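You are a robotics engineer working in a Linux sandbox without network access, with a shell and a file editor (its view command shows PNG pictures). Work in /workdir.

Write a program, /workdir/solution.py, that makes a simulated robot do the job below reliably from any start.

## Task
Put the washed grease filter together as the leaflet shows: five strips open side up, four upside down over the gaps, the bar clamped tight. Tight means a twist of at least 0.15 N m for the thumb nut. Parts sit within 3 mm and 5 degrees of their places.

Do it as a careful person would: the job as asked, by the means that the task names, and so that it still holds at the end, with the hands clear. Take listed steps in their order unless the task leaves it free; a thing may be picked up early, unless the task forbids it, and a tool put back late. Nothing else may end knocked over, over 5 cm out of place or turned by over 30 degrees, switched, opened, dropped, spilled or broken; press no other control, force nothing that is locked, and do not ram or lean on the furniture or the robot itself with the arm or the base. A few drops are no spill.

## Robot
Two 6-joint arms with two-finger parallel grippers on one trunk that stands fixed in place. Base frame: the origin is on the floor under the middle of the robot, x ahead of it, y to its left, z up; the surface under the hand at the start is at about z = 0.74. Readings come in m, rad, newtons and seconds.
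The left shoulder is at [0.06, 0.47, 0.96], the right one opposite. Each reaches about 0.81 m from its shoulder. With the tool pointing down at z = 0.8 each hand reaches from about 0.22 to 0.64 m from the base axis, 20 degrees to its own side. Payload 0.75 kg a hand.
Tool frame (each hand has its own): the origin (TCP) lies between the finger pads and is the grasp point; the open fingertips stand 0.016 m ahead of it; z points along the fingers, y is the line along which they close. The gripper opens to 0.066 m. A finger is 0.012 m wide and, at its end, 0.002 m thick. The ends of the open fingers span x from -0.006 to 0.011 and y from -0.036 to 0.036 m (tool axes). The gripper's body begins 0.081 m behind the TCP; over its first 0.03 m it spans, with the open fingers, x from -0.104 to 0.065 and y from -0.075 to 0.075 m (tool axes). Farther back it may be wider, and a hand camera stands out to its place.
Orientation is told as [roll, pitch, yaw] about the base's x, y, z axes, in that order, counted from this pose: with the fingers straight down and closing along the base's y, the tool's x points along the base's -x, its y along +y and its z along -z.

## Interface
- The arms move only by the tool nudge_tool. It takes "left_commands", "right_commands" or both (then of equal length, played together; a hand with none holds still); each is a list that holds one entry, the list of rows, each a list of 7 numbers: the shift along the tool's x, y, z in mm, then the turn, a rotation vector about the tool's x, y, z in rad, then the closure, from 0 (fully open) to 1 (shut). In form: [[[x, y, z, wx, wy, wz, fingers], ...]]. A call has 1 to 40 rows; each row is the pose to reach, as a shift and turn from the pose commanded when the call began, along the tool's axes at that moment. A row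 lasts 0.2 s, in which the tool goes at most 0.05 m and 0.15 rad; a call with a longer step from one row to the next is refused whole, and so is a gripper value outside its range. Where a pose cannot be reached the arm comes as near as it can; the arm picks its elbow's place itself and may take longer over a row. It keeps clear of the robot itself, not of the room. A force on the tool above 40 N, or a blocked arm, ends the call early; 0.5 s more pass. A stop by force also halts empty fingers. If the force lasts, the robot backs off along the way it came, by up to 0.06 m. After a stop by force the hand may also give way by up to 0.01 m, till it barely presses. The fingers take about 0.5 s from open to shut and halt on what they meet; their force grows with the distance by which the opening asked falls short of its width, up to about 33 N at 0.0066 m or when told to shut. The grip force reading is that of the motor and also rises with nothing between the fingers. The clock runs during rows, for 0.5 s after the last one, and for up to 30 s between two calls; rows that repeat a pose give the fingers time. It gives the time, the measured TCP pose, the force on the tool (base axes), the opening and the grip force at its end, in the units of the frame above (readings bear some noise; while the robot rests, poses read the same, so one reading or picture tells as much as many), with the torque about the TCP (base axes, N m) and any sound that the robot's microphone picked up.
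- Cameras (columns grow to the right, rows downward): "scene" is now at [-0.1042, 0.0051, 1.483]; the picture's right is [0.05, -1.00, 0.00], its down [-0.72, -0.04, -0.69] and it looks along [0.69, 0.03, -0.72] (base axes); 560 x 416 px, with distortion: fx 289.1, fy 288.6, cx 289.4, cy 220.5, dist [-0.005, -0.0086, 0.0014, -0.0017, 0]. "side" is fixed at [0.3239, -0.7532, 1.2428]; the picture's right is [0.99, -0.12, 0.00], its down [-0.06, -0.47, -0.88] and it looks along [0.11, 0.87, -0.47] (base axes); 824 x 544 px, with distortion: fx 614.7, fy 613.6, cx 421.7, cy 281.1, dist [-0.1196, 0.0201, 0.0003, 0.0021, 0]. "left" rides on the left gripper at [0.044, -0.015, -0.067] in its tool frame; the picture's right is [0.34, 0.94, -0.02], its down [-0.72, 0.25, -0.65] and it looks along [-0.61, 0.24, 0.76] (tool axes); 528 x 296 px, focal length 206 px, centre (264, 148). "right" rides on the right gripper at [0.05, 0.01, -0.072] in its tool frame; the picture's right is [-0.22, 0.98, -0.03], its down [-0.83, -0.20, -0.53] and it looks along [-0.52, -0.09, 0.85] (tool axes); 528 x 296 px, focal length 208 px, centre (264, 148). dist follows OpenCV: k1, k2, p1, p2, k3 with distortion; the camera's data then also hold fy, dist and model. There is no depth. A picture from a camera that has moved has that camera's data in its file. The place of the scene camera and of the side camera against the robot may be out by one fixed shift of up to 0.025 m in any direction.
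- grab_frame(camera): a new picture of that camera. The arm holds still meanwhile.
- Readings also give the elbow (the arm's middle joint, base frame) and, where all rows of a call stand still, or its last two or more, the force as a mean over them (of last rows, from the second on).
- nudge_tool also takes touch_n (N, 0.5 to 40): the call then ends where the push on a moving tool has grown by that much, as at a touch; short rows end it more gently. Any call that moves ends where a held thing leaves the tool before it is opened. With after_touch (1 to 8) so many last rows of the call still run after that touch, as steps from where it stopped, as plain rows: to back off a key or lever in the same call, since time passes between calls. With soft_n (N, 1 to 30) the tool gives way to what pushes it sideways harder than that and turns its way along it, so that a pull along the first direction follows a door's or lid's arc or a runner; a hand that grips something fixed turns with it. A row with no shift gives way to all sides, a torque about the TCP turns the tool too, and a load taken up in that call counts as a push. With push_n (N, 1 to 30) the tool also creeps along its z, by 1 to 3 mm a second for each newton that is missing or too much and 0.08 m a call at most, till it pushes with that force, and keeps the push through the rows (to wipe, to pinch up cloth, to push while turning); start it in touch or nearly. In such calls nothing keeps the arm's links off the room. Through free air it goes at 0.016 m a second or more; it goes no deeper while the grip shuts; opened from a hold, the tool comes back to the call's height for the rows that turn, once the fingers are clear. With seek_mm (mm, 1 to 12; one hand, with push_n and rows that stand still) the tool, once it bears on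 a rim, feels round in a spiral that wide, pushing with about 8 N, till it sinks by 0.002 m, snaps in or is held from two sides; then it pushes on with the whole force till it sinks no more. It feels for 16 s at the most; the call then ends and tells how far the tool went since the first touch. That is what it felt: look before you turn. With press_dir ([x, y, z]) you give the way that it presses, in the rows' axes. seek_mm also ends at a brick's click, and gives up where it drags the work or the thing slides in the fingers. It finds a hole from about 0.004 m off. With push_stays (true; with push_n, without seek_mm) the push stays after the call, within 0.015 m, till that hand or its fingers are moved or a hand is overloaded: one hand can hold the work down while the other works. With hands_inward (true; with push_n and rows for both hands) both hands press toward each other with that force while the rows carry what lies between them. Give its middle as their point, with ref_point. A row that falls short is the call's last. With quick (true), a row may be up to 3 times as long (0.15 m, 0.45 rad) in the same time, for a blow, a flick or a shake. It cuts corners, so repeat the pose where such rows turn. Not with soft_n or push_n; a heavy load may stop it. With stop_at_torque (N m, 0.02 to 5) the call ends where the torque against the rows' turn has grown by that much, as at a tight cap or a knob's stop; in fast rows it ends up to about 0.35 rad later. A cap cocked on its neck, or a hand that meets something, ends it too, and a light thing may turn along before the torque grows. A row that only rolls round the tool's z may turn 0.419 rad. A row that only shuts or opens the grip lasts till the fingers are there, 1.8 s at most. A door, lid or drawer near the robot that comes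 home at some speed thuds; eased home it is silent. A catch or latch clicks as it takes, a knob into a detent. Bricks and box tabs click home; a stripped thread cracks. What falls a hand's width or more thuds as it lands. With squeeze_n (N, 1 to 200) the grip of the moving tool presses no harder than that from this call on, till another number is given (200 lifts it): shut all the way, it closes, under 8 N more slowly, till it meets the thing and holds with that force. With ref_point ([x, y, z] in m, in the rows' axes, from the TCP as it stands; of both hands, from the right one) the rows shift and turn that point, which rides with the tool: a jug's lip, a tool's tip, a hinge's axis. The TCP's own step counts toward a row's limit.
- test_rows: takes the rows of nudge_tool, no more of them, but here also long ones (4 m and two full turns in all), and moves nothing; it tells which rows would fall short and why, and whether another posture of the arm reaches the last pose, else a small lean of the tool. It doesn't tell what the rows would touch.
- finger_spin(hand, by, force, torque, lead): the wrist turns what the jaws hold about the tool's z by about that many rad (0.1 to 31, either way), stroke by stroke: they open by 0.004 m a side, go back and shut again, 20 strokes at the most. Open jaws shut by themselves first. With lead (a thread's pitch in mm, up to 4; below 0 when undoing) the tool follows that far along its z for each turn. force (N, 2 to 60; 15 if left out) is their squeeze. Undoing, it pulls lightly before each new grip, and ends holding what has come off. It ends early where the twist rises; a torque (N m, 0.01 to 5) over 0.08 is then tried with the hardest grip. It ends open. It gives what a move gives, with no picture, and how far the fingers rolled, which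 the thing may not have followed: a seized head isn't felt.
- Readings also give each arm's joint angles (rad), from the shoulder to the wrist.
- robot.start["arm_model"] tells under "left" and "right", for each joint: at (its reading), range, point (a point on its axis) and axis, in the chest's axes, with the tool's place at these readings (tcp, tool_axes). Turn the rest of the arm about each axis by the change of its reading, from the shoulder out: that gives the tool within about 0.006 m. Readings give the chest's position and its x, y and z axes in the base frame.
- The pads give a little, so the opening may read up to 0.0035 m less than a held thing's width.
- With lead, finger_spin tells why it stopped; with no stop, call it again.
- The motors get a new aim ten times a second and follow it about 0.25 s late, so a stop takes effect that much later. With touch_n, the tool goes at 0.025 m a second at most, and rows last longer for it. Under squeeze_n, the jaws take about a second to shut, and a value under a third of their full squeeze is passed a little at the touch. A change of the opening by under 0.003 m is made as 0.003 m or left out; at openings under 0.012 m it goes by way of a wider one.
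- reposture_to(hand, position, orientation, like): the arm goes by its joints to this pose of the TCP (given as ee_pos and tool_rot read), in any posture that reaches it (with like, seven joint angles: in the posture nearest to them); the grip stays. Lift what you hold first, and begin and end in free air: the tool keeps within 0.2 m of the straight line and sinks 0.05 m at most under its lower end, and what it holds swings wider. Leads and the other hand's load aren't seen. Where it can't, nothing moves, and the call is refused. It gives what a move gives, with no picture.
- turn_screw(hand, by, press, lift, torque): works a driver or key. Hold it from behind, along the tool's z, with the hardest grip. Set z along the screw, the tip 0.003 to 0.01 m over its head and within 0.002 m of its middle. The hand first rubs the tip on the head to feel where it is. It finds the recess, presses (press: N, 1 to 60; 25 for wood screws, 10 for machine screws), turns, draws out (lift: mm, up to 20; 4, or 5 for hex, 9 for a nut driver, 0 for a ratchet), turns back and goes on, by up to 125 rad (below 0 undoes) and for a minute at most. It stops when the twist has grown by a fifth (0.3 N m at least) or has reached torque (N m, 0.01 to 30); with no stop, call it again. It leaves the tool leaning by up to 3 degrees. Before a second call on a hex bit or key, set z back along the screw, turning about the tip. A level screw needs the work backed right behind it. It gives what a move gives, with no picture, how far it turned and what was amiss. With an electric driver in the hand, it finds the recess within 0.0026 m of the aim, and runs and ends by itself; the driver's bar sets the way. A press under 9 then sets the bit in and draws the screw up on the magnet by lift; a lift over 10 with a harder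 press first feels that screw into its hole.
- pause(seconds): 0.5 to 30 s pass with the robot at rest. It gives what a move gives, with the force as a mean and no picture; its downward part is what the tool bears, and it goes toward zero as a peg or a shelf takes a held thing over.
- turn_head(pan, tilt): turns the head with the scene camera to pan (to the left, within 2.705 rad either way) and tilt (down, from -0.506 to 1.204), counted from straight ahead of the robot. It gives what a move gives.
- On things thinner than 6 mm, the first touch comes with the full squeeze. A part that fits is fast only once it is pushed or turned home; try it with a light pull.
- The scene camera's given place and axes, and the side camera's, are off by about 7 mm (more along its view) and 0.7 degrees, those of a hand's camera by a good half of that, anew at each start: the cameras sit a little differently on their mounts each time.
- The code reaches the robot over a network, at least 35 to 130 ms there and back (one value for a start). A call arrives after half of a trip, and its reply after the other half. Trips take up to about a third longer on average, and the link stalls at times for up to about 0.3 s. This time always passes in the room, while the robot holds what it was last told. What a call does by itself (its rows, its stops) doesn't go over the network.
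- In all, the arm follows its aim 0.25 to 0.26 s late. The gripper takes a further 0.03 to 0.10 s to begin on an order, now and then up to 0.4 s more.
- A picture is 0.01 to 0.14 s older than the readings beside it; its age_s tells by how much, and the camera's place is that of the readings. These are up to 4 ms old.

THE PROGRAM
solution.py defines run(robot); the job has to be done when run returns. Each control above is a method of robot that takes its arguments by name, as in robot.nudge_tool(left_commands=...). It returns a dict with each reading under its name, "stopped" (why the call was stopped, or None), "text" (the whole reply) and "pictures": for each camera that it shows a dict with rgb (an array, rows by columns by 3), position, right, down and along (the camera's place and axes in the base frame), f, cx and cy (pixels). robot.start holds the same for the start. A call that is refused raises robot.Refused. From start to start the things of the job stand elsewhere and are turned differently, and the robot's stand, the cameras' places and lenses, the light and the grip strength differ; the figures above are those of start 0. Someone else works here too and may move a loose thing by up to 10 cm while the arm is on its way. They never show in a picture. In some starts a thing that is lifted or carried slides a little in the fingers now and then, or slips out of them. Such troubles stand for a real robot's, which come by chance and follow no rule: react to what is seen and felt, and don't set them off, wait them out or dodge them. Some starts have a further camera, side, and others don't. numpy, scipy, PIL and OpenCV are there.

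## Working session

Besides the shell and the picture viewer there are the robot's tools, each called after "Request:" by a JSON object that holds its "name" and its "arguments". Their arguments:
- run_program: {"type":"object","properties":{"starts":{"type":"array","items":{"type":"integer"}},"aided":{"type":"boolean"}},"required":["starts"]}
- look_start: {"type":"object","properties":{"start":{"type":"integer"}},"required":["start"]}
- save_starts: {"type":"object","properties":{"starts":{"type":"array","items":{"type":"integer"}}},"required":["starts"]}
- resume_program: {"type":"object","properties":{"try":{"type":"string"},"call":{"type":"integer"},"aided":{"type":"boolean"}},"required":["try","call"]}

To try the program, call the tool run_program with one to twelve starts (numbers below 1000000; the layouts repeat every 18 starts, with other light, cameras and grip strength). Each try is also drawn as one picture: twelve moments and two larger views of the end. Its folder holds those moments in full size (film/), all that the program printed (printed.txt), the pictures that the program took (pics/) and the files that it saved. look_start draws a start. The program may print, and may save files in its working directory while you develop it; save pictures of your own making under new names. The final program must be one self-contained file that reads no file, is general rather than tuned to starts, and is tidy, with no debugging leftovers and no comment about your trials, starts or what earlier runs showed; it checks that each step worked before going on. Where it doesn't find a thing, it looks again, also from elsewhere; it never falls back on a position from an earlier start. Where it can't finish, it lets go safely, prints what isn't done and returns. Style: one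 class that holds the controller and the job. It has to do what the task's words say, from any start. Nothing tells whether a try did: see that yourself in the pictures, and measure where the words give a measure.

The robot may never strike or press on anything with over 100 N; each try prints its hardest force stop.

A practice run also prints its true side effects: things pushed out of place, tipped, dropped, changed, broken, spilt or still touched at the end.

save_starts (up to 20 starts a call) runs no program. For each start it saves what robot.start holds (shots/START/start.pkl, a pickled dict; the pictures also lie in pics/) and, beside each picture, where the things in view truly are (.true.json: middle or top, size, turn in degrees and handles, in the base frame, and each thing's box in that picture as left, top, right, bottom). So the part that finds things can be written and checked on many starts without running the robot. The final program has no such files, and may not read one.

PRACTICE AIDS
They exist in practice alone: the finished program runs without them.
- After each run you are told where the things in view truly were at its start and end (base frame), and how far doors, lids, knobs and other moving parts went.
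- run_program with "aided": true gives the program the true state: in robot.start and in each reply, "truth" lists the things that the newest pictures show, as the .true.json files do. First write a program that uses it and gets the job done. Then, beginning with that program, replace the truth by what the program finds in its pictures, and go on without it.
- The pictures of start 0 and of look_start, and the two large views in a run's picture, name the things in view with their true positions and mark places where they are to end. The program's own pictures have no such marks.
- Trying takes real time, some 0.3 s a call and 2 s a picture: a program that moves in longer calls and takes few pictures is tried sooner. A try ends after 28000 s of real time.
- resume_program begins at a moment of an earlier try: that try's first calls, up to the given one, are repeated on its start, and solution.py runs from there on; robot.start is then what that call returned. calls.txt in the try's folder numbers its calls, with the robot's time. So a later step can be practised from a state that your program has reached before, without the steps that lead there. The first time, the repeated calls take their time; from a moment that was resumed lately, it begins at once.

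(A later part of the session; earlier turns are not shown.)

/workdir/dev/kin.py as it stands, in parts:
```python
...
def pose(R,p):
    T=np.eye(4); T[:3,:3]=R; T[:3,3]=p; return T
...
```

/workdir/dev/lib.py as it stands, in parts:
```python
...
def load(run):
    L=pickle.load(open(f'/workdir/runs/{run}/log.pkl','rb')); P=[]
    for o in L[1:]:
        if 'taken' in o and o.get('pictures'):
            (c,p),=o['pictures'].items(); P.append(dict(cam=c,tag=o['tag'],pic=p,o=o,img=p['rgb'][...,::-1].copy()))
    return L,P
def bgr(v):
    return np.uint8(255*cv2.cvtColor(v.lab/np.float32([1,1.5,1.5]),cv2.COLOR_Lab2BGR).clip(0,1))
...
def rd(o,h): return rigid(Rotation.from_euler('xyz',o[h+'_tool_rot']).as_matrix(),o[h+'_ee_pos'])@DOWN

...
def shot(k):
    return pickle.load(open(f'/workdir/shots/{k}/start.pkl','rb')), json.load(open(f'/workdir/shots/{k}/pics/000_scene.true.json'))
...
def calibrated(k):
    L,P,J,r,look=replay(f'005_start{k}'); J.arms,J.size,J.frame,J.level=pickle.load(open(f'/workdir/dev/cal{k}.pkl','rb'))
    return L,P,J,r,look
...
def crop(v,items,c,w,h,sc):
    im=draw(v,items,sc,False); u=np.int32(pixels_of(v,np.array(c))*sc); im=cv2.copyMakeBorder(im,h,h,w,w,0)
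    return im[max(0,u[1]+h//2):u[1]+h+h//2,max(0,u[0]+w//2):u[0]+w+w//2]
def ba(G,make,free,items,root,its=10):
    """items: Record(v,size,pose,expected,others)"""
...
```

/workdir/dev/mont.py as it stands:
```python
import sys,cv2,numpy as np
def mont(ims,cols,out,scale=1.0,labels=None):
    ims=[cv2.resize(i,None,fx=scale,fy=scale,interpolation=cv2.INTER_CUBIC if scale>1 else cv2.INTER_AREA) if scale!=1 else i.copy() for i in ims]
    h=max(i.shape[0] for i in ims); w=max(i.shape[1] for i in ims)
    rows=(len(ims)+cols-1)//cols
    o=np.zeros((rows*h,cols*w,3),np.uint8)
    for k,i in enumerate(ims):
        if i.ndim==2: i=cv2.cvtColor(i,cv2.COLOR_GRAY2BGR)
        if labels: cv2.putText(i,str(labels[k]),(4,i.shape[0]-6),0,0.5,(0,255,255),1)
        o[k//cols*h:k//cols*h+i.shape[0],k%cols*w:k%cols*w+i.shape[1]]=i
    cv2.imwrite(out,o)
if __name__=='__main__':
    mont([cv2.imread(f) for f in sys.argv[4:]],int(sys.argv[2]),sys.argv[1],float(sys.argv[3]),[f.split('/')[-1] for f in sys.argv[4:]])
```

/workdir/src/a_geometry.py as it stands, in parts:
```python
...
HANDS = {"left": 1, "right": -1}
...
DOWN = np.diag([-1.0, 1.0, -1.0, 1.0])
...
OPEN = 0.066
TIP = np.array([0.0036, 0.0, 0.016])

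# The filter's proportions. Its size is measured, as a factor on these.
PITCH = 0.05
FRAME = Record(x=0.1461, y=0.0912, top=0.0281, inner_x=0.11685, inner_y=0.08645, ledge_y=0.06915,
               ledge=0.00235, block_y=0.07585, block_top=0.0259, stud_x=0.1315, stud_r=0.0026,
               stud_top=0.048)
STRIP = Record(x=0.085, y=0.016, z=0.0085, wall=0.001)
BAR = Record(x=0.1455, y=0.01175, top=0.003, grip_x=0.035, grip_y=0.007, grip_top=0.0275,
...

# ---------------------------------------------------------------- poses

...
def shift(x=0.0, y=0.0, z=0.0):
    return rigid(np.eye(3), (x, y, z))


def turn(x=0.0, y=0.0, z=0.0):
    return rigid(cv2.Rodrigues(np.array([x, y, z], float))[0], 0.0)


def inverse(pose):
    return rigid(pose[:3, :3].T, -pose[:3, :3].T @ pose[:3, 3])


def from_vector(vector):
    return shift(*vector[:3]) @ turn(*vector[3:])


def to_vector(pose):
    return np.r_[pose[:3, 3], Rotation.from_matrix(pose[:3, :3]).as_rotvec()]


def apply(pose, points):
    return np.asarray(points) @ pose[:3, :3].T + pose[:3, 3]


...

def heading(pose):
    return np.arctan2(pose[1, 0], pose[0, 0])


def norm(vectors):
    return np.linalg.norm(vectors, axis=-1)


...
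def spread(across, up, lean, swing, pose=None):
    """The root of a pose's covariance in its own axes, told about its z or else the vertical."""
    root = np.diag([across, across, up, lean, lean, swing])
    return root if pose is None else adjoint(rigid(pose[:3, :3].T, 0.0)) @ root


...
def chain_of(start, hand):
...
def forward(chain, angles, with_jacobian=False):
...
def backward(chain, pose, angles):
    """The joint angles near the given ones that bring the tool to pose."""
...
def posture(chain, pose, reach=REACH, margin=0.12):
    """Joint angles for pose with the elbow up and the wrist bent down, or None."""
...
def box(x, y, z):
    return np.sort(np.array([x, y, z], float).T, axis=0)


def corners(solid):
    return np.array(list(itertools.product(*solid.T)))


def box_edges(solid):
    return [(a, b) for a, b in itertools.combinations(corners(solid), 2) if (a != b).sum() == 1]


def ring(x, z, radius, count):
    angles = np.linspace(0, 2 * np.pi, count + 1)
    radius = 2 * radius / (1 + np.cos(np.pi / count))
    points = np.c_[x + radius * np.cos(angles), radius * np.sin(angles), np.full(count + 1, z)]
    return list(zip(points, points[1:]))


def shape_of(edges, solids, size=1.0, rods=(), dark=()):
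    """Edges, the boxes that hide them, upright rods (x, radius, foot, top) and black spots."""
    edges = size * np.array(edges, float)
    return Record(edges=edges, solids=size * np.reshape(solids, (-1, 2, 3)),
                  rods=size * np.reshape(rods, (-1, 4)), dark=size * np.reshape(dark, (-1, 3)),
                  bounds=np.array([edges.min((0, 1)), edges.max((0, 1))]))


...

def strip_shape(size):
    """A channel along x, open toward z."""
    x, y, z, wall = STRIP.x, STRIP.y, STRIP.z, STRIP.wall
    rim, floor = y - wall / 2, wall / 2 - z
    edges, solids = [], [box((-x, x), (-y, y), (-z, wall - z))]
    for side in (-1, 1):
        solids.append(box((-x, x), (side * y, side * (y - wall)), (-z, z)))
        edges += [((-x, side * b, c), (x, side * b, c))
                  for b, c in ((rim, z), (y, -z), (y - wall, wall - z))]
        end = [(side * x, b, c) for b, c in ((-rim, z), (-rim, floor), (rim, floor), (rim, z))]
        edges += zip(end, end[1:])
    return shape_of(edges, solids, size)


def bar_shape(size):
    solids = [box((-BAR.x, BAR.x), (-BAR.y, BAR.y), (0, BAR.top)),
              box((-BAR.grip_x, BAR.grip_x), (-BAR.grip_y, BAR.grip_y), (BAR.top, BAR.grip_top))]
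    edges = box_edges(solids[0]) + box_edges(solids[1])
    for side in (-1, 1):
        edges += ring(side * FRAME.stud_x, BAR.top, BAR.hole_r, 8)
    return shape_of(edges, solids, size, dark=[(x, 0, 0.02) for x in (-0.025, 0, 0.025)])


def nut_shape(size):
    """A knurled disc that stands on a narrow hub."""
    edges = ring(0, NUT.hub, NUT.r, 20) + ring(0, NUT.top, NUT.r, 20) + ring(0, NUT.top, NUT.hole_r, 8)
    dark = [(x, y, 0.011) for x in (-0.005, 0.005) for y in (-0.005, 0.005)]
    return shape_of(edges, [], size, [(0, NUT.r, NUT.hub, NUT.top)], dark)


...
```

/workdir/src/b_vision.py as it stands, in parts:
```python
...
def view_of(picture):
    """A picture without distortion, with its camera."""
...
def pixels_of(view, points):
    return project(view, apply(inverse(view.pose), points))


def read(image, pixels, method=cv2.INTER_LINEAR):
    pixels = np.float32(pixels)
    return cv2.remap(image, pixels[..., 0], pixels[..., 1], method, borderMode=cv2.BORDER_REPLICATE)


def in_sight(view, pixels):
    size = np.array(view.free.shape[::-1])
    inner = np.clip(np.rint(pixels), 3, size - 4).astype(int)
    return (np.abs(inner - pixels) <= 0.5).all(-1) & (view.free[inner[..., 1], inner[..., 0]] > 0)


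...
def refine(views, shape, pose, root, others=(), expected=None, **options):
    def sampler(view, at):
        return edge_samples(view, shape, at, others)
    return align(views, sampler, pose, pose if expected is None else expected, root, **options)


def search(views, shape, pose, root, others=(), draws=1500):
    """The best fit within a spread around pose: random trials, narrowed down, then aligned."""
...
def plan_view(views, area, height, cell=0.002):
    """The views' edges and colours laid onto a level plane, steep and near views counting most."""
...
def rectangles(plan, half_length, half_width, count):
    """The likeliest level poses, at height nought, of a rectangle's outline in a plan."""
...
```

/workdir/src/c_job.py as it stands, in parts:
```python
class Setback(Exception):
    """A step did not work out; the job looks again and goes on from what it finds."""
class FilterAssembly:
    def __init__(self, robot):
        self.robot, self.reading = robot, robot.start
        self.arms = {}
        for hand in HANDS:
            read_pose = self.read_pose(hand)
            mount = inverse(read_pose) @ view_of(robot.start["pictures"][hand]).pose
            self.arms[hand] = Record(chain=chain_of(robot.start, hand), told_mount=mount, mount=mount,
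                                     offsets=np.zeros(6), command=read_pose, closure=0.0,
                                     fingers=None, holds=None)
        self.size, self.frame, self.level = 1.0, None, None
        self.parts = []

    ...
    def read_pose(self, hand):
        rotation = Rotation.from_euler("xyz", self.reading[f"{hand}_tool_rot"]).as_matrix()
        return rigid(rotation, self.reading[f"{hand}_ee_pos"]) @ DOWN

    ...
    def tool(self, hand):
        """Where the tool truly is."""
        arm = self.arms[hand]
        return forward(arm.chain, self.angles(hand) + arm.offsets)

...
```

View /workdir/v/a.png

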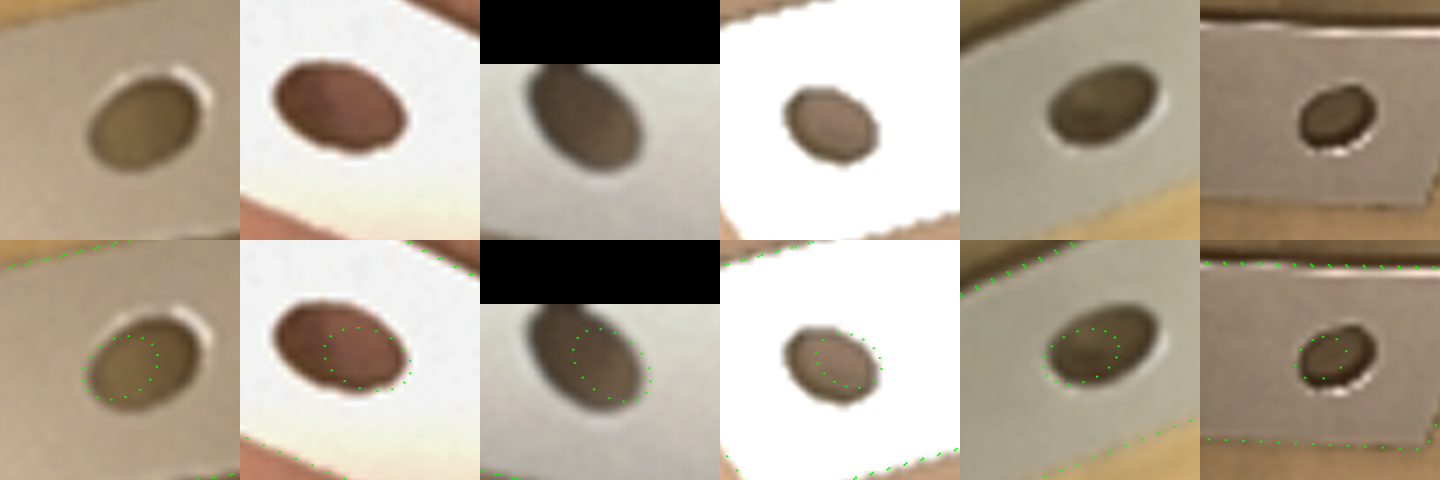

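```bash
cd /workdir && export OMP_NUM_THREADS=1 && cat > dev/t4.py <<'EOF'
from lib import *
R={}
for k in range(18):
    s,tr=shot(k); sc=tr['things'][0]['size'][0]/.2924
    for t in tr['things']: R.setdefault(t['name'],{})[k]=np.array(t['size'])/sc*1000
for n in R: print(n,np.mean(list(R[n].values()),0),np.std(list(R[n].values()),0))
D=pickle.load(open('/tmp/D.pkl','rb'))
def items(n,sel=lambda d:True):
    out=[]
    for d in filter(sel,D[n]):
        for v in d[5][:5 if n!='baffle strip' else 3]:
            v.lab=np.float32(v.lab); out.append(Record(v=v,size=d[1],pose=d[3],expected=d[3],others=[]))
    return out
G=Record(x=.085,rim=.0155,base=.015,floor=.014,zt=.0085,zb=-.0085,zf=-.0075)
def mk(size):
    x=G.x; edges,solids=[],[box((-x,x),(-.0148,.0148),(-.0085,-.0075))]
    for s in (-1,1):
        solids.append(box((-x,x),(s*.0149,s*.0143),(-.0085,.008)))
        edges+=[((-x,s*b,c),(x,s*b,c)) for b,c in((G.rim,G.zt),(G.base,G.zb),(G.floor,G.zf))]
        end=[(s*x,b,c) for b,c in ((-G.rim,G.zt),(-G.base+.0005,-.008),(G.base-.0005,-.008),(G.rim,G.zt))]; edges+=zip(end,end[1:])
    return shape_of(edges,solids,size)
A=items('baffle strip',lambda d:d[3][2,2]>0); B=items('baffle strip',lambda d:d[3][2,2]<0)
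ba(G,mk,['x','rim','base','floor'],A,spread(0.002,0.0001,0.003,0.005))
ba(G,mk,['x','rim','base'],B,spread(0.002,0.0001,0.003,0.005))
ims=[]
for E in (A,B):
  c=[]
  for e in E:
    for s in (-1,1):
        p=apply(e.pose,[s*.085*e.size,0,0]); eye=(inverse(e.pose)@e.v.pose)[:3,3]
        if in_sight(e.v,pixels_of(e.v,p+np.array([[.02,0,0],[-.02,0,0],[0,.02,0],[0,-.02,0]]))).all(): c.append((-(s*eye[0]-.085)/norm(p-e.v.pose[:3,3])**2,e,p))
  c.sort(key=lambda x:x[0])
  ims+=[crop(e.v,[Record(shape=mk(e.size),pose=e.pose)]*m,p,300,300,7) for m in (0,) for _,e,p in c[:5]]
mont(ims,5,'v/a.png')
EOF
python3 dev/t4.py
```

```text
filter frame [292.4  182.66  48.46] [0.   0.3  0.32]
baffle strip [ 31.81 170.02  17.05] [0.39 0.32 0.29]
clamp bar [290.94  23.47  27.52] [0.49 0.32 0.39]
thumb nut [26.53 25.17 17.05] [0.39 0.27 0.29]
filter parts board [857.99 325.73  12.25] [37.35 14.8   0.59]
leaflet [446.13 205.01 281.48] [22.8  10.48 14.39]
0.795 x=85.23 rim=15.41 base=14.67 floor=14.64
0.78 x=85.23 rim=15.91 base=13.96 floor=14.64
0.782 x=85.25 rim=15.90 base=13.97 floor=14.64
0.749 x=85.36 rim=15.59 base=15.27
0.749 x=85.26 rim=15.42 base=15.21
0.749 x=85.26 rim=15.42 base=15.21
```

View /workdir/v/a.png

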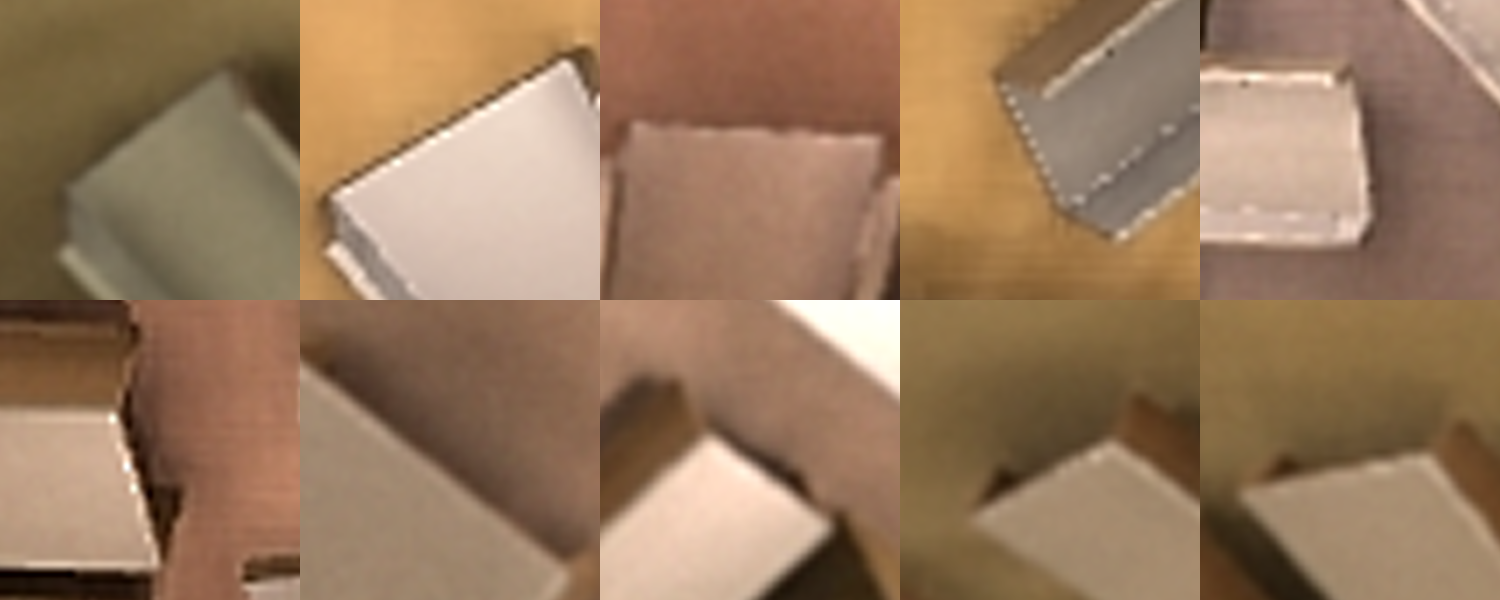

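```bash
cd /workdir && export OMP_NUM_THREADS=1 && python3 - <<'EOF'
s=open('src/a_geometry.py').read()
a=s.index("STRIP = Record"); b=s.index("# ---------------------------------------------------------------- poses")
s=s[:a]+"""STRIP = Record(x=0.0852, y=0.0154, z=0.0084, wall=0.0009, width=0.0319)
BAR = Record(x=0.1455, y=0.0115, top=0.003, grip_x=0.036, grip_y=0.0066, grip_top=0.0262,
             hole_r=0.004)
NUT = Record(r=0.0131, hub=0.0046, top=0.017, hole_r=0.0032)


"""+s[b:]
a=s.index("def strip_shape"); b=s.index("def nut_shape")
s=s[:a]+'''def strip_shape(size):
    """A channel along x, open toward z."""
    x, y, z, wall = STRIP.x, STRIP.y, STRIP.z, STRIP.wall
    edges, solids = [], [box((-x, x), (-y, y), (-z, wall - z))]
    for side in (-1, 1):
        solids.append(box((-x, x), (side * y, side * (y - wall)), (-z, z)))
        edges += [((-x, side * b, c), (x, side * b, c))
                  for b, c in ((y, z), (y, -z), (y - wall, wall - z))]
        end = [(side * x, b, c) for b, c in ((-y, z), (-y, -z), (y, -z), (y, z))]
        edges += zip(end, end[1:])
    return shape_of(edges, solids, size)


def bar_shape(size):
    """A flat plate along x with two holes and a black grip."""
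    solids = [box((-BAR.x, BAR.x), (-BAR.y, BAR.y), (0, BAR.top)),
              box((-BAR.grip_x, BAR.grip_x), (-BAR.grip_y, BAR.grip_y), (BAR.top, BAR.grip_top))]
    edges = [(a, b) for solid in solids for a, b in box_edges(solid) if a[2] > 0]
    for side in (-1, 1):
        edges += ring(side * FRAME.stud_x, BAR.top, BAR.hole_r, 8)
    return shape_of(edges, solids, size, dark=[(x, 0, 0.02) for x in (-0.025, 0, 0.025)])


'''+s[b:]
open('src/a_geometry.py','w').write(s)
EOF
cat > dev/t5.py <<'EOF'
from lib import *
def best_views(views,shape,pose,count,others=()):
    pts=apply(pose,corners(shape.bounds))
    def worth(v):
        d=v.pose[:3,3]-pose[:3,3]
        return in_sight(v,pixels_of(v,pts)).mean()*d[2]/norm(d)**2
    return [v for v in sorted(views,key=worth,reverse=True)[:count] if worth(v)>0]
for k in map(int,sys.argv[1:]):
    L,P,J,r,look=calibrated(k); V=[]; s=J.size; t0=time.time()
    for h in HANDS:
        V+=[look(p) for p in P if p['cam']==h and p['tag']=='survey']+[look(p) for p in P if p['cam']==h and p['tag']=='filter frame'][::3]
    plan=plan_view(V,((0.12,0.78),(-0.6,0.75)),J.level+0.014)
    cv2.imwrite(f'v/plan{k}.png',np.rot90(bgr(Record(lab=plan.colour))[::-1],1)[:,:])
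    C=rectangles(plan,STRIP.x*s,STRIP.y*s,70); sh=strip_shape(s); t1=time.time(); F=[]
    for i,c in enumerate(C):
        c=shift(z=J.level+STRIP.z*s)@c
        if (np.abs((inverse(J.frame.pose)@c)[:2,3])<[FRAME.x*s,FRAME.y*s]).all(): continue
        vs=best_views(V,sh,c,4)
        fs=[search(vs,sh,c@turn(x=a),np.diag([.012,.005,.005,.05,.05,.03]),[J.frame],500) for a in (0,np.pi)]
        f=max(fs,key=lambda f:f.score); f.other=min(g.score for g in fs); f.i=i; F.append(f)
        ends=Record(**{**vars(sh),'edges':sh.edges[sh.edges[:,0,0]==sh.edges[:,1,0]]})
        f.ends=refine(vs,ends,f.pose,np.eye(6)*1e-5,[J.frame],widths=(0.8,)).score
    F.sort(key=lambda f:-f.score); T=[t for t in L[0]['truth'] if t['name']=='baffle strip']; seen=set(); o=[]
    for f in F:
        m=[j for j,t in enumerate(T) if norm(f.pose[:3,3]-t['centre'])<0.011]
        if m and m[0] in seen: continue
        if m: seen.add(m[0]); print('  T%d %.2f %.2f e%.2f n%d %s tilt %d/%d'%(f.i,f.score,f.other,f.ends,f.count,(f.pose[2,2]>0)==(T[m[0]]['tilt']<90),T[m[0]]['tilt'],np.degrees(np.arccos(f.pose[2,2]))))
        else: o.append('%.2f/%.2f'%(f.score,f.ends))
    print(k,len(seen),len(T),'false',o[:8],'t %.1f %.1f'%(t1-t0,time.time()-t1))
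EOF
(python3 dev/t5.py 0 1 2 > v/o1.txt 2>&1 & python3 dev/t5.py 3 10 13 > v/o2.txt 2>&1; wait); cat v/o1.txt v/o2.txt; python3 dev/mont.py v/a.png 2 1 v/plan{0,1,2,3,10,13}.png
```

```text
  T17 0.76 0.65 e0.74 n174 True tilt 180/179
  T11 0.76 0.62 e0.75 n229 True tilt 180/178
  T13 0.75 0.61 e0.74 n222 True tilt 180/178
  T4 0.73 0.71 e0.77 n210 True tilt 0/0
  T7 0.73 0.70 e0.78 n231 True tilt 0/1
  T0 0.72 0.58 e0.72 n259 True tilt 180/179
  T15 0.72 0.66 e0.75 n202 True tilt 7/5
  T6 0.72 0.71 e0.70 n191 True tilt 0/0
  T20 0.71 0.62 e0.76 n249 True tilt 0/0
0 9 9 false ['0.73/0.61', '0.73/0.61', '0.70/0.64', '0.70/0.58', '0.63/0.54', '0.62/0.56', '0.61/0.57', '0.61/0.54'] t 1.7 6.9
  T0 0.76 0.64 e0.77 n152 True tilt 180/178
  T2 0.75 0.61 e0.75 n178 True tilt 180/179
  T4 0.75 0.71 e0.74 n178 True tilt 0/0
  T1 0.74 0.64 e0.73 n219 True tilt 180/179
  T5 0.72 0.70 e0.78 n235 True tilt 0/2
  T16 0.72 0.70 e0.75 n217 True tilt 0/2
  T3 0.72 0.60 e0.76 n176 True tilt 180/178
  T39 0.72 0.61 e0.75 n243 True tilt 0/2
  T6 0.68 0.67 e0.73 n195 True tilt 0/1
1 9 9 false ['0.72/0.52', '0.70/0.61', '0.70/0.51', '0.63/0.46', '0.62/0.54', '0.62/0.57', '0.61/0.41', '0.61/0.58'] t 1.7 7.2
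  T0 0.74 0.70 e0.79 n259 True tilt 0/2
  T7 0.73 0.64 e0.72 n253 True tilt 180/179
  T3 0.73 0.72 e0.77 n258 True tilt 0/0
  T4 0.73 0.70 e0.75 n249 True tilt 0/0
  T12 0.72 0.72 e0.77 n237 True tilt 0/1
  T6 0.72 0.70 e0.74 n259 True tilt 0/1
  T8 0.71 0.61 e0.75 n287 True tilt 180/177
  T5 0.69 0.68 e0.62 n234 True tilt 180/169
  T2 0.65 0.60 e0.61 n188 True tilt 180/179
2 9 9 false ['0.70/0.50', '0.65/0.51', '0.62/0.49', '0.62/0.53', '0.61/0.47', '0.61/0.46', '0.61/0.43', '0.60/0.57'] t 2.1 8.1
  T0 0.79 0.68 e0.79 n142 True tilt 180/178
  T26 0.76 0.64 e0.77 n185 True tilt 180/178
  T7 0.75 0.70 e0.79 n187 True tilt 0/0
  T5 0.74 0.68 e0.79 n152 True tilt 0/1
  T12 0.74 0.73 e0.79 n207 True tilt 7/4
  T27 0.74 0.63 e0.79 n227 True tilt 0/1
  T4 0.73 0.69 e0.78 n242 True tilt 0/0
  T1 0.71 0.60 e0.76 n162 True tilt 180/178
  T2 0.70 0.60 e0.78 n146 True tilt 180/179
3 9 9 false ['0.67/0.48', '0.66/0.43', '0.65/0.52', '0.64/0.46', '0.63/0.36', '0.62/0.60', '0.61/0.42', '0.61/0.37'] t 1.7 6.6
  T2 0.75 0.60 e0.76 n189 True tilt 180/179
  T5 0.74 0.70 e0.78 n233 True tilt 0/3
  T6 0.74 0.72 e0.77 n176 True tilt 0/1
  T7 0.73 0.68 e0.72 n201 True tilt 0/0
  T3 0.72 0.64 e0.74 n176 True tilt 180/178
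  T1 0.72 0.60 e0.74 n156 True tilt 180/178
  T4 0.68 0.66 e0.78 n299 True tilt 0/1
  T0 0.67 0.54 e0.76 n180 True tilt 180/179
10 8 9 false ['0.66/0.40', '0.65/0.40', '0.63/0.37', '0.61/0.38', '0.60/0.45', '0.60/0.39', '0.60/0.33', '0.59/0.28'] t 1.7 6.9
  T1 0.78 0.70 e0.79 n214 True tilt 180/179
  T2 0.76 0.64 e0.79 n183 True tilt 180/179
  T3 0.75 0.66 e0.79 n212 True tilt 180/179
  T10 0.75 0.73 e0.78 n288 True tilt 0/1
  T14 0.75 0.65 e0.79 n210 True tilt 180/179
  T5 0.73 0.71 e0.77 n252 True tilt 0/0
  T6 0.73 0.69 e0.79 n266 True tilt 0/0
  T7 0.72 0.70 e0.77 n183 True tilt 0/0
  T9 0.72 0.71 e0.69 n280 True tilt 0/1
13 9 9 false ['0.72/0.53', '0.70/0.47', '0.68/0.37', '0.66/0.72', '0.66/0.75', '0.66/0.55', '0.65/0.48', '0.63/0.27'] t 2.2 7.7
```

View /workdir/v/a.png

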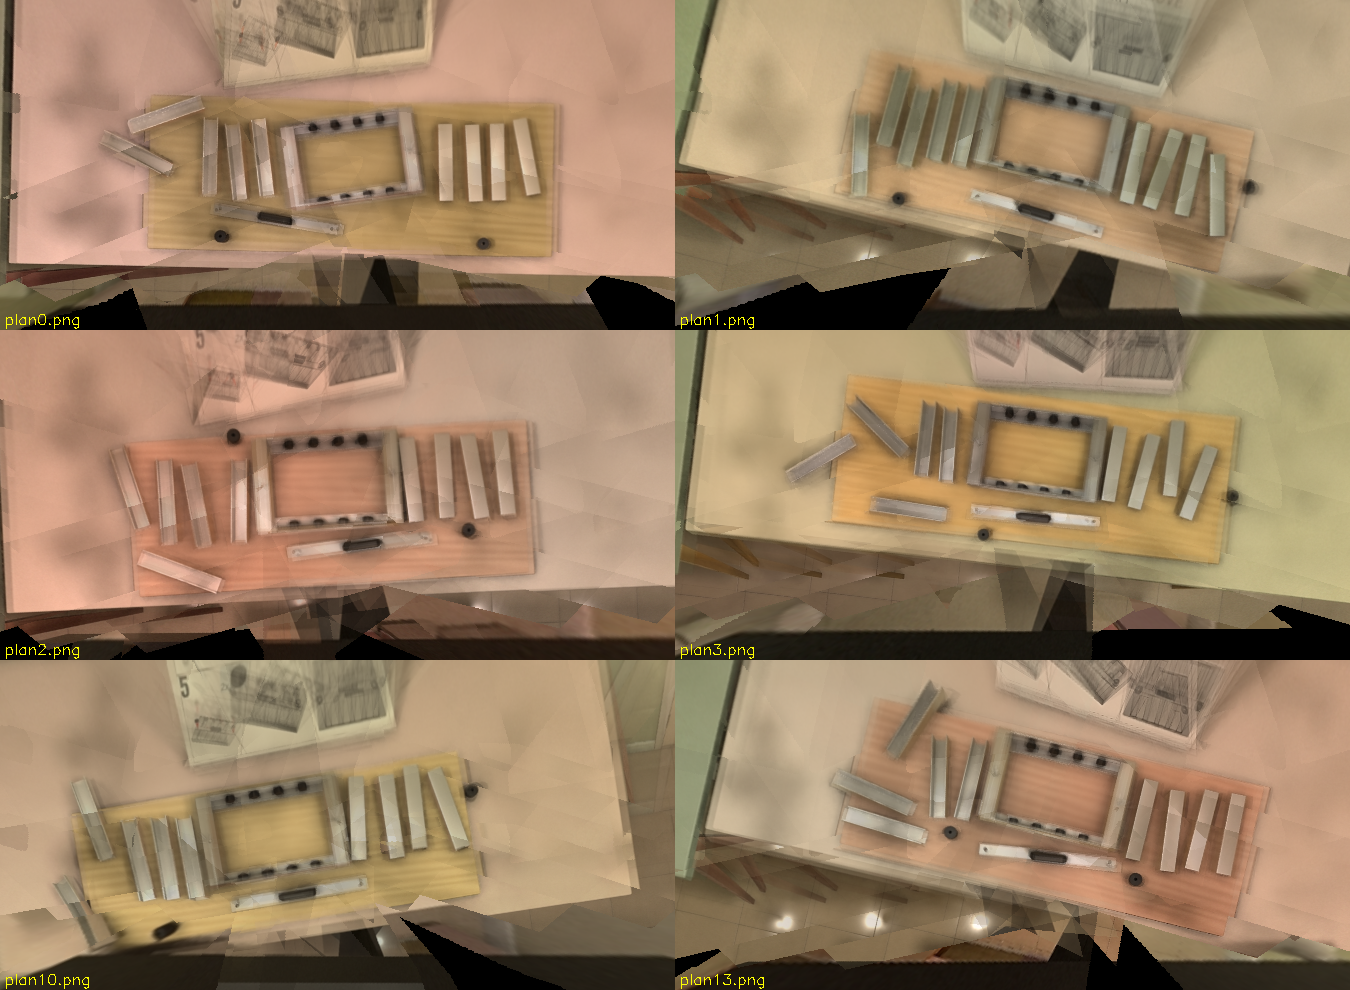

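```bash
cd /workdir && export OMP_NUM_THREADS=1 && cat > dev/t6.py <<'EOF'
from lib import *
L=pickle.load(open('/workdir/runs/003_start0/log.pkl','rb'))
ch=chain_of(L[0],'left'); pc=None
np.set_printoptions(precision=1)
for o in L[1:48]:
    q0=np.array(o['left_joint angles'])[JOINTS]; q=backward(ch,rd(o,'left'),q0); c=backward(ch,o['cmd']['left'],q0)
    if pc is not None: print(o['tag'][:6],o['t'],'dc',np.rint((c-pc)*1000).astype(int),'dq',np.rint((q0-pq)*1000).astype(int),'e',(q-c)*1000)
    pc,pq=c,q0
# joint readings vs pose readings
for k in (0,2):
    L,P=load(f'005_start{k}')
    for h in HANDS:
        ch=chain_of(L[0],h); E=np.array([to_vector(inverse(rd(o,h))@forward(ch,np.array(o[h+'_joint angles'])[JOINTS])) for o in L]); print(E.mean(0)*1000,E.std(0)*1000)
        X=np.array([to_vector(inverse(rd(p['o'],h))@view_of(p['pic']).pose) for p in P if p['cam']==h]); print('  cam',X.std(0)*1000)
EOF
python3 dev/t6.py
```

```text
move 4.4 dc [0 0 0 0 0 0] dq [0 0 0 0 0 0] e [ 0.5  0.3 -0.5 -2.8  0.5  0.6]
repo 5.7 dc [-132  388 -312    0  -97 -127] dq [-129  396 -293    0  -94 -119] e [ 3.   8.2 18.9 -3.   2.5 10.2]
pause 7.3 dc [0 0 0 0 0 0] dq [ 0  2 -3  0  0  0] e [ 2.5  9.9 15.  -1.5  3.4  9.5]
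pause 8.9 dc [0 0 0 0 0 0] dq [0 0 0 0 0 0] e [ 2.5  9.9 15.  -1.5  3.4  9.5]
pause 10.5 dc [0 0 0 0 0 0] dq [0 0 0 0 0 0] e [ 2.5  9.9 15.  -1.5  3.4  9.5]
x 11.3 dc [ -3   6 -11   0   5  -3] dq [  0   5 -11   0   2  -3] e [ 5.  10.4 16.  -2.4  1.2  7.2]
x 12.1 dc [ -3   6 -11   0   5  -3] dq [ -4   7 -10   0   5  -4] e [ 4.8 11.6 14.4 -2.4  1.5  8.9]
x 12.9 dc [ -3   6 -12   0   5  -3] dq [-1  5 -9  0  3  0] e [ 6.3 10.2 17.  -2.4  0.4 10.5]
x 13.7 dc [ -3   7 -12   0   5  -3] dq [ -4   7 -10   0   4  -3] e [ 5.3  8.8 19.4 -2.5 -0.6  9.4]
x 14.8 dc [ -3   7 -12   0   5  -3] dq [ -2   9 -20   0   9  -2] e [ 5.4 12.1 13.3 -2.6  2.1  9.5]
x 15.6 dc [ -3   7 -12   0   5  -3] dq [-3  5 -8  0  5 -4] e [ 5.  11.1 15.4 -2.7  1.   9.1]
x 16.4 dc [ -3   7 -12   0   6  -3] dq [ -2   9 -18   0   9  -3] e [ 5.5 12.5 10.7 -2.7  4.3  9.6]
x 17.2 dc [ -3   7 -13   0   6  -3] dq [-3  5 -7  0  1 -2] e [ 5.4  9.6 17.3 -2.8  0.6  9.5]
x 18.0 dc [ 3 -7 13  0 -6  3] dq [ 0  0 -2  0  0  0] e [ 2.9 18.   2.4 -2.8  7.1  6.9]
x 18.8 dc [ 3 -7 12  0 -6  3] dq [ 0  0  4  0 -5  0] e [-0.1 25.1 -7.4 -2.8  7.   4.1]
x 19.6 dc [ 3 -7 12  0 -5  3] dq [ 0  0 16  0 -5  0] e [-2.5 32.1 -5.3 -1.7  9.3  0.3]
x 20.5 dc [ 3 -7 12  0 -5  3] dq [ 1  0 10  0 -4 -2] e [-3.9 39.1 -7.1 -2.5  9.  -2. ]
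x 21.3 dc [ 3 -7 12  0 -5  3] dq [ 6 -2  9  0 -3  4] e [-2.2 42.1 -7.6 -2.5  9.3 -2.4]
x 22.1 dc [ 3 -6 12  0 -5  3] dq [ 0 -8 16  0 -7  2] e [-3.3 40.  -4.7 -2.4  8.4 -3.5]
x 22.9 dc [ 3 -6 11  0 -5  3] dq [ 3 -6 10  0 -7  1] e [-3.4 41.  -4.5 -2.3  7.3 -3.5]
x 23.7 dc [ 3 -6 11  0 -5  3] dq [ 4 -5  9  0 -4  4] e [-3.1 42.7 -8.1 -2.2  9.2 -3.3]
x 24.5 dc [ 3 -6 11  0 -5  3] dq [ 0 -9 14  0 -5  2] e [-4.2 41.1 -6.7 -2.1  9.4 -4.4]
x 25.4 dc [ 3 -6 11  0 -5  3] dq [ 3 -7 15  0 -9  3] e [-3.5 39.2 -0.4 -2.   5.  -3.7]
x 26.3 dc [ 3 -6 11  0 -5  3] dq [ 2 -8 14  4 -7  0] e [-6.1 37.   2.7  0.9  1.3 -6.6]
x 27.1 dc [ 3 -6 11  0 -5  3] dq [ 3 -6  7  0 -3  2] e [-3.7 37.4 -0.9  1.1  4.5 -6.3]
x 27.9 dc [ 3 -6 10  0 -5  3] dq [ 2 -3  9  0 -5  2] e [-4.6 39.6 -1.7  1.1  3.1 -7.2]
x 28.7 dc [ 3 -6 10  0 -4  3] dq [ 4 -7 11  0 -4  3] e [-4.9 39.1 -2.8  1.2  4.8 -7.6]
x 29.5 dc [ -3   6 -10   0   4  -3] dq [0 0 0 0 2 0] e [-1.6 32.9  8.   1.3  0.1 -4.2]
x 30.3 dc [ -3   6 -10   0   5  -3] dq [0 0 0 0 0 0] e [ 1.1 26.3 19.3  1.3 -4.6 -1.5]
x 31.1 dc [ -3   6 -11   0   5  -3] dq [  0   0 -11   0   5   0] e [ 3.9 20.8 19.9  0.6 -3.2  1.5]
x 32.0 dc [ -3   6 -11   0   5  -3] dq [ -4   0 -14   0   7   0] e [ 3.5 14.7 18.4  0.6 -2.6  5.1]
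x 32.8 dc [ -3   6 -11   0   5  -3] dq [ -2   3 -14   0   7  -2] e [ 3.1 11.3 13.1  1.3  1.1  4.7]
x 33.6 dc [ -3   6 -11   0   5  -3] dq [-3  2 -7  0  4 -1] e [ 3.9  8.6 17.2 -0.2 -0.3  5.7]
y 34.4 dc [-3 -6 11  0 -5 -3] dq [-4  0 -2  0 -2 -4] e [ 3.  14.9  5.2 -0.3  2.5  4.9]
y 35.2 dc [-3 -6 11  0 -5 -3] dq [-1  0  9  0 -5 -3] e [ 2.9 19.5  3.1  1.1  1.4  4.6]
y 36.0 dc [-3 -6 10  0 -5 -3] dq [-4  0 12  0 -7 -2] e [ 2.1 26.4  3.5  0.9  1.2  3.8]
y 36.8 dc [-3 -6 10  0 -5 -3] dq [-2  0  9  0 -4 -4] e [ 3.7 32.9  1.3  0.   1.9  5.3]
y 37.7 dc [-3 -6 10  0 -4 -3] dq [-3  0  5  0 -2 -1] e [ 2.5 37.6 -1.1  1.9  3.2  3.8]
y 38.5 dc [-3 -6 10  0 -4 -3] dq [-2 -3 11  0 -5 -4] e [ 3.8 38.8 -1.4 -0.3  2.9  5.4]
y 39.3 dc [-3 -6 10  0 -4 -3] dq [-2 -9 12  0 -3 -2] e [ 5.1 36.2  2.5 -0.3  1.7  6.8]
y 40.1 dc [-3 -6 10  0 -4 -3] dq [-3 -4 11  0 -6 -3] e [ 4.9 38.4  0.7 -0.5  1.2  6.6]
y 40.9 dc [  3   6 -10   0   4   3] dq [0 0 0 0 0 0] e [ 2.3 32.6 11.2 -0.5 -3.5  3.9]
y 41.7 dc [  3   6 -10   0   4   3] dq [0 0 0 0 4 0] e [-1.1 28.  18.7  0.8 -2.2  0.3]
y 42.5 dc [  3   6 -10   0   4   3] dq [  0   0 -13   0   5   0] e [-4.1 20.4 19.1  1.8 -2.7 -2.7]
y 43.4 dc [  3   6 -10   0   4   3] dq [  0   0 -10   0   4   0] e [-6.3 16.  17.9  0.5 -2.7 -4.6]
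y 44.2 dc [  3   6 -10   0   5   3] dq [  5   0 -12   0   5   2] e [-5.  10.8 16.4  1.4 -2.4 -9.4]
[ 0.1  0.2 -0.2 -0.5  0.9  0.1] [0.2 0.3 0.3 0.9 1.2 0.7]
  cam [0.2 0.2 0.2 0.8 0.9 0.8]
[ 0.1 -0.2 -0.3 -0.3 -0.7  0.4] [0.2 0.2 0.4 0.8 1.2 1.3]
  cam [0.2 0.2 0.2 1.1 1.2 0.9]
[0.1 0.1 0.2 0.3 1.  0.4] [0.2 0.3 0.2 0.9 1.3 0.8]
  cam [0.2 0.2 0.2 1.  0.7 0.7]
[ 0.2 -0.1  0.1 -0.4 -0.1  0.6] [0.2 0.3 0.3 0.9 0.7 0.8]
  cam [0.1 0.1 0.2 0.7 0.9 0.6]
```

```bash
cd /workdir && export OMP_NUM_THREADS=1 && python3 - <<'EOF'
s=open('src/a_geometry.py').read()
s=s.replace("TIP = np.array([0.0036, 0.0, 0.016])\n","""TIP = np.array([0.0036, 0.0, 0.016])

# How far each joint hangs below its aim, and how far friction lets it trail, in rad.
SAG = np.array([0.0, 0.02, 0.007, 0.0, 0.002, 0.0])
TRAIL = np.array([0.004, 0.015, 0.009, 0.003, 0.003, 0.008])
""")
s=s.replace('''def heading(pose):''','''def between(start, end, share):
    return start @ from_vector(share * to_vector(inverse(start) @ end))


def heading(pose):''')
open('src/a_geometry.py','w').write(s)
s=open('src/c_job.py').read()
s=s.replace("fingers=None, holds=None)","sag=SAG.copy(), fingers=None, holds=None)")
open('src/c_job.py','w').write(s)
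EOF
cat > src/d_motion.py <<'EOF'

    # ------------------------------------------------------------ moving

    def send(self, hand, aims, **options):
        """Commands these poses, one a row."""
        arm = self.arms[hand]
        for first in range(0, len(aims), 20):
            rows = [[*(to_vector(inverse(arm.command) @ aim) * np.repeat([1000, 1], 3)).tolist(),
                     arm.closure] for aim in aims[first:first + 20]]
            self.reading = self.robot.nudge_tool(**{f"{hand}_commands": [rows]}, **options)
            arm.command = aims[first + len(rows) - 1]
            if self.reading["stopped"]:
                arm.command = self.read_pose(hand)
                raise Setback(f"the {hand} arm was stopped: {self.reading['stopped']}")

    def follow(self, hand, way, step=0.04, learn=1.0, **options):
        """Leads the arm through these true joint angles, making up for sag and friction."""
        arm = self.arms[hand]
        before, aims = self.angles(hand), [arm.command]
        for angles in way - arm.offsets:
            lead = np.sign(angles - before) * (np.abs(angles - before) > DEADBAND)
            aim, start = forward(arm.chain, angles - arm.sag + lead * TRAIL), aims[-1]
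            move = to_vector(inverse(start) @ aim)
            count = int(max(norm(move[:3]) / step, norm(move[3:]) / 0.14)) + 1
            aims += [between(start, aim, (k + 1) / count) for k in range(count)]
            before = angles
        self.send(hand, aims[1:] + aims[-1:] * HOLD, **options)
        arm.sag += learn * np.abs(lead) * (self.angles(hand) - before)

    def reposture(self, hand, pose):
        """Goes by the joints, after which the commanded pose is known for certain."""
        orientation = Rotation.from_matrix((pose @ DOWN)[:3, :3]).as_euler("xyz")
        self.reading = self.robot.reposture_to(hand=hand, position=pose[:3, 3].tolist(),
                                               orientation=orientation.tolist(),
                                               like=list(self.reading[f"{hand}_joint angles"]))
        self.arms[hand].command, self.arms[hand].sag = pose, SAG.copy()
EOF
cat > dev/harness.py <<'EOF'


# ======== dev harness
import pickle as _pk, time as _tm, traceback as _tb
np.set_printoptions(precision=2, suppress=True, linewidth=200)
DEBUG = print
class _Logged:
    def __init__(s, robot):
        s.r = robot; s.start = robot.start; s.Refused = robot.Refused; s.last = robot.start; s.tag = ''
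        s.log = [dict(robot.start, tag='start')]; s.truth = robot.start.get('truth'); s.job = None
    def __getattr__(s, name):
        def call(**kw):
            o = getattr(s.r, name)(**kw)
            if 't' in o: s.last = o
            if name == 'grab_frame' and o.get('truth') is not None: s.truth = o['truth']
            d = {k: v for k, v in s.last.items() if k not in ('pictures', 'arm_model')}; d.update(o); d.update(tag=s.tag, call=name, kw=kw)
            s.log.append(d); return o
        return call
def run(robot):
    r = _Logged(robot); t0 = _tm.time(); c0 = _tm.process_time()
    try:
        main(r)
    except BaseException:
        print(_tb.format_exc())
    _pk.dump(r.log, open('log.pkl', 'wb'))
    if r.job is not None: _pk.dump((r.job.arms, r.job.size, r.job.frame, r.job.level), open('cal.pkl', 'wb'))
    print('calls', len(r.log), 'pics', sum(d.get('call') == 'grab_frame' for d in r.log), 'real %.0f cpu %.0f robot %.0f' % (_tm.time() - t0, _tm.process_time() - c0, r.last['t']))
EOF
cat > dev/e1.py <<'EOF'
DEADBAND=np.array([0.6,0.8,0.8,1.2,1.2,2.5])/1000
HOLD=0
def main(r):
    global HOLD
    J=r.job=FilterAssembly(r); rng=np.random.default_rng(0); h='left'; a=J.arms[h]
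    J.reposture('right',shift(0.3,-0.45,1.05)@DOWN); J.reposture(h,J.read_pose(h))
    for trial in range(16):
        HOLD=(trial%2)*2
        while True:
            T=shift(rng.uniform(.25,.5),rng.uniform(0,.5),rng.uniform(.83,.86))@turn(z=rng.uniform(-1,1))@turn(y=rng.uniform(-.4,.1))@DOWN; q=posture(a.chain,T)
            if q is not None: break
        r.tag='go'; q0=J.angles(h); J.follow(h,np.linspace(q0,q,8)[1:]); E=[]
        for i in range(7):
            e=to_vector(inverse(T)@J.tool(h))*1000; E.append('%.1f/%.0f'%(norm(e[:3]),norm(e[3:])))
            r.tag='settle'; J.follow(h,q[None],learn=0.5); r.log[-1]['target']=q
        D=[shift(z=-z)@T for z in (.005,.01,.015)]; r.tag='down'; J.follow(h,np.array([backward(a.chain,d,q) for d in D]),learn=0.5)
        print(HOLD,' '.join(E),'down',(J.tool(h)-D[-1])[:3,3]*1000,np.rint(a.sag*1000))
EOF
cat > dev/mk.sh <<'EOF'
#!/bin/bash
cat /workdir/src/*.py /workdir/dev/harness.py "$@" > /workdir/solution.py && python3 -m py_compile /workdir/solution.py && rm -rf /workdir/__pycache__
EOF
chmod +x dev/mk.sh; dev/mk.sh dev/e1.py
```

```text
(no output)
```

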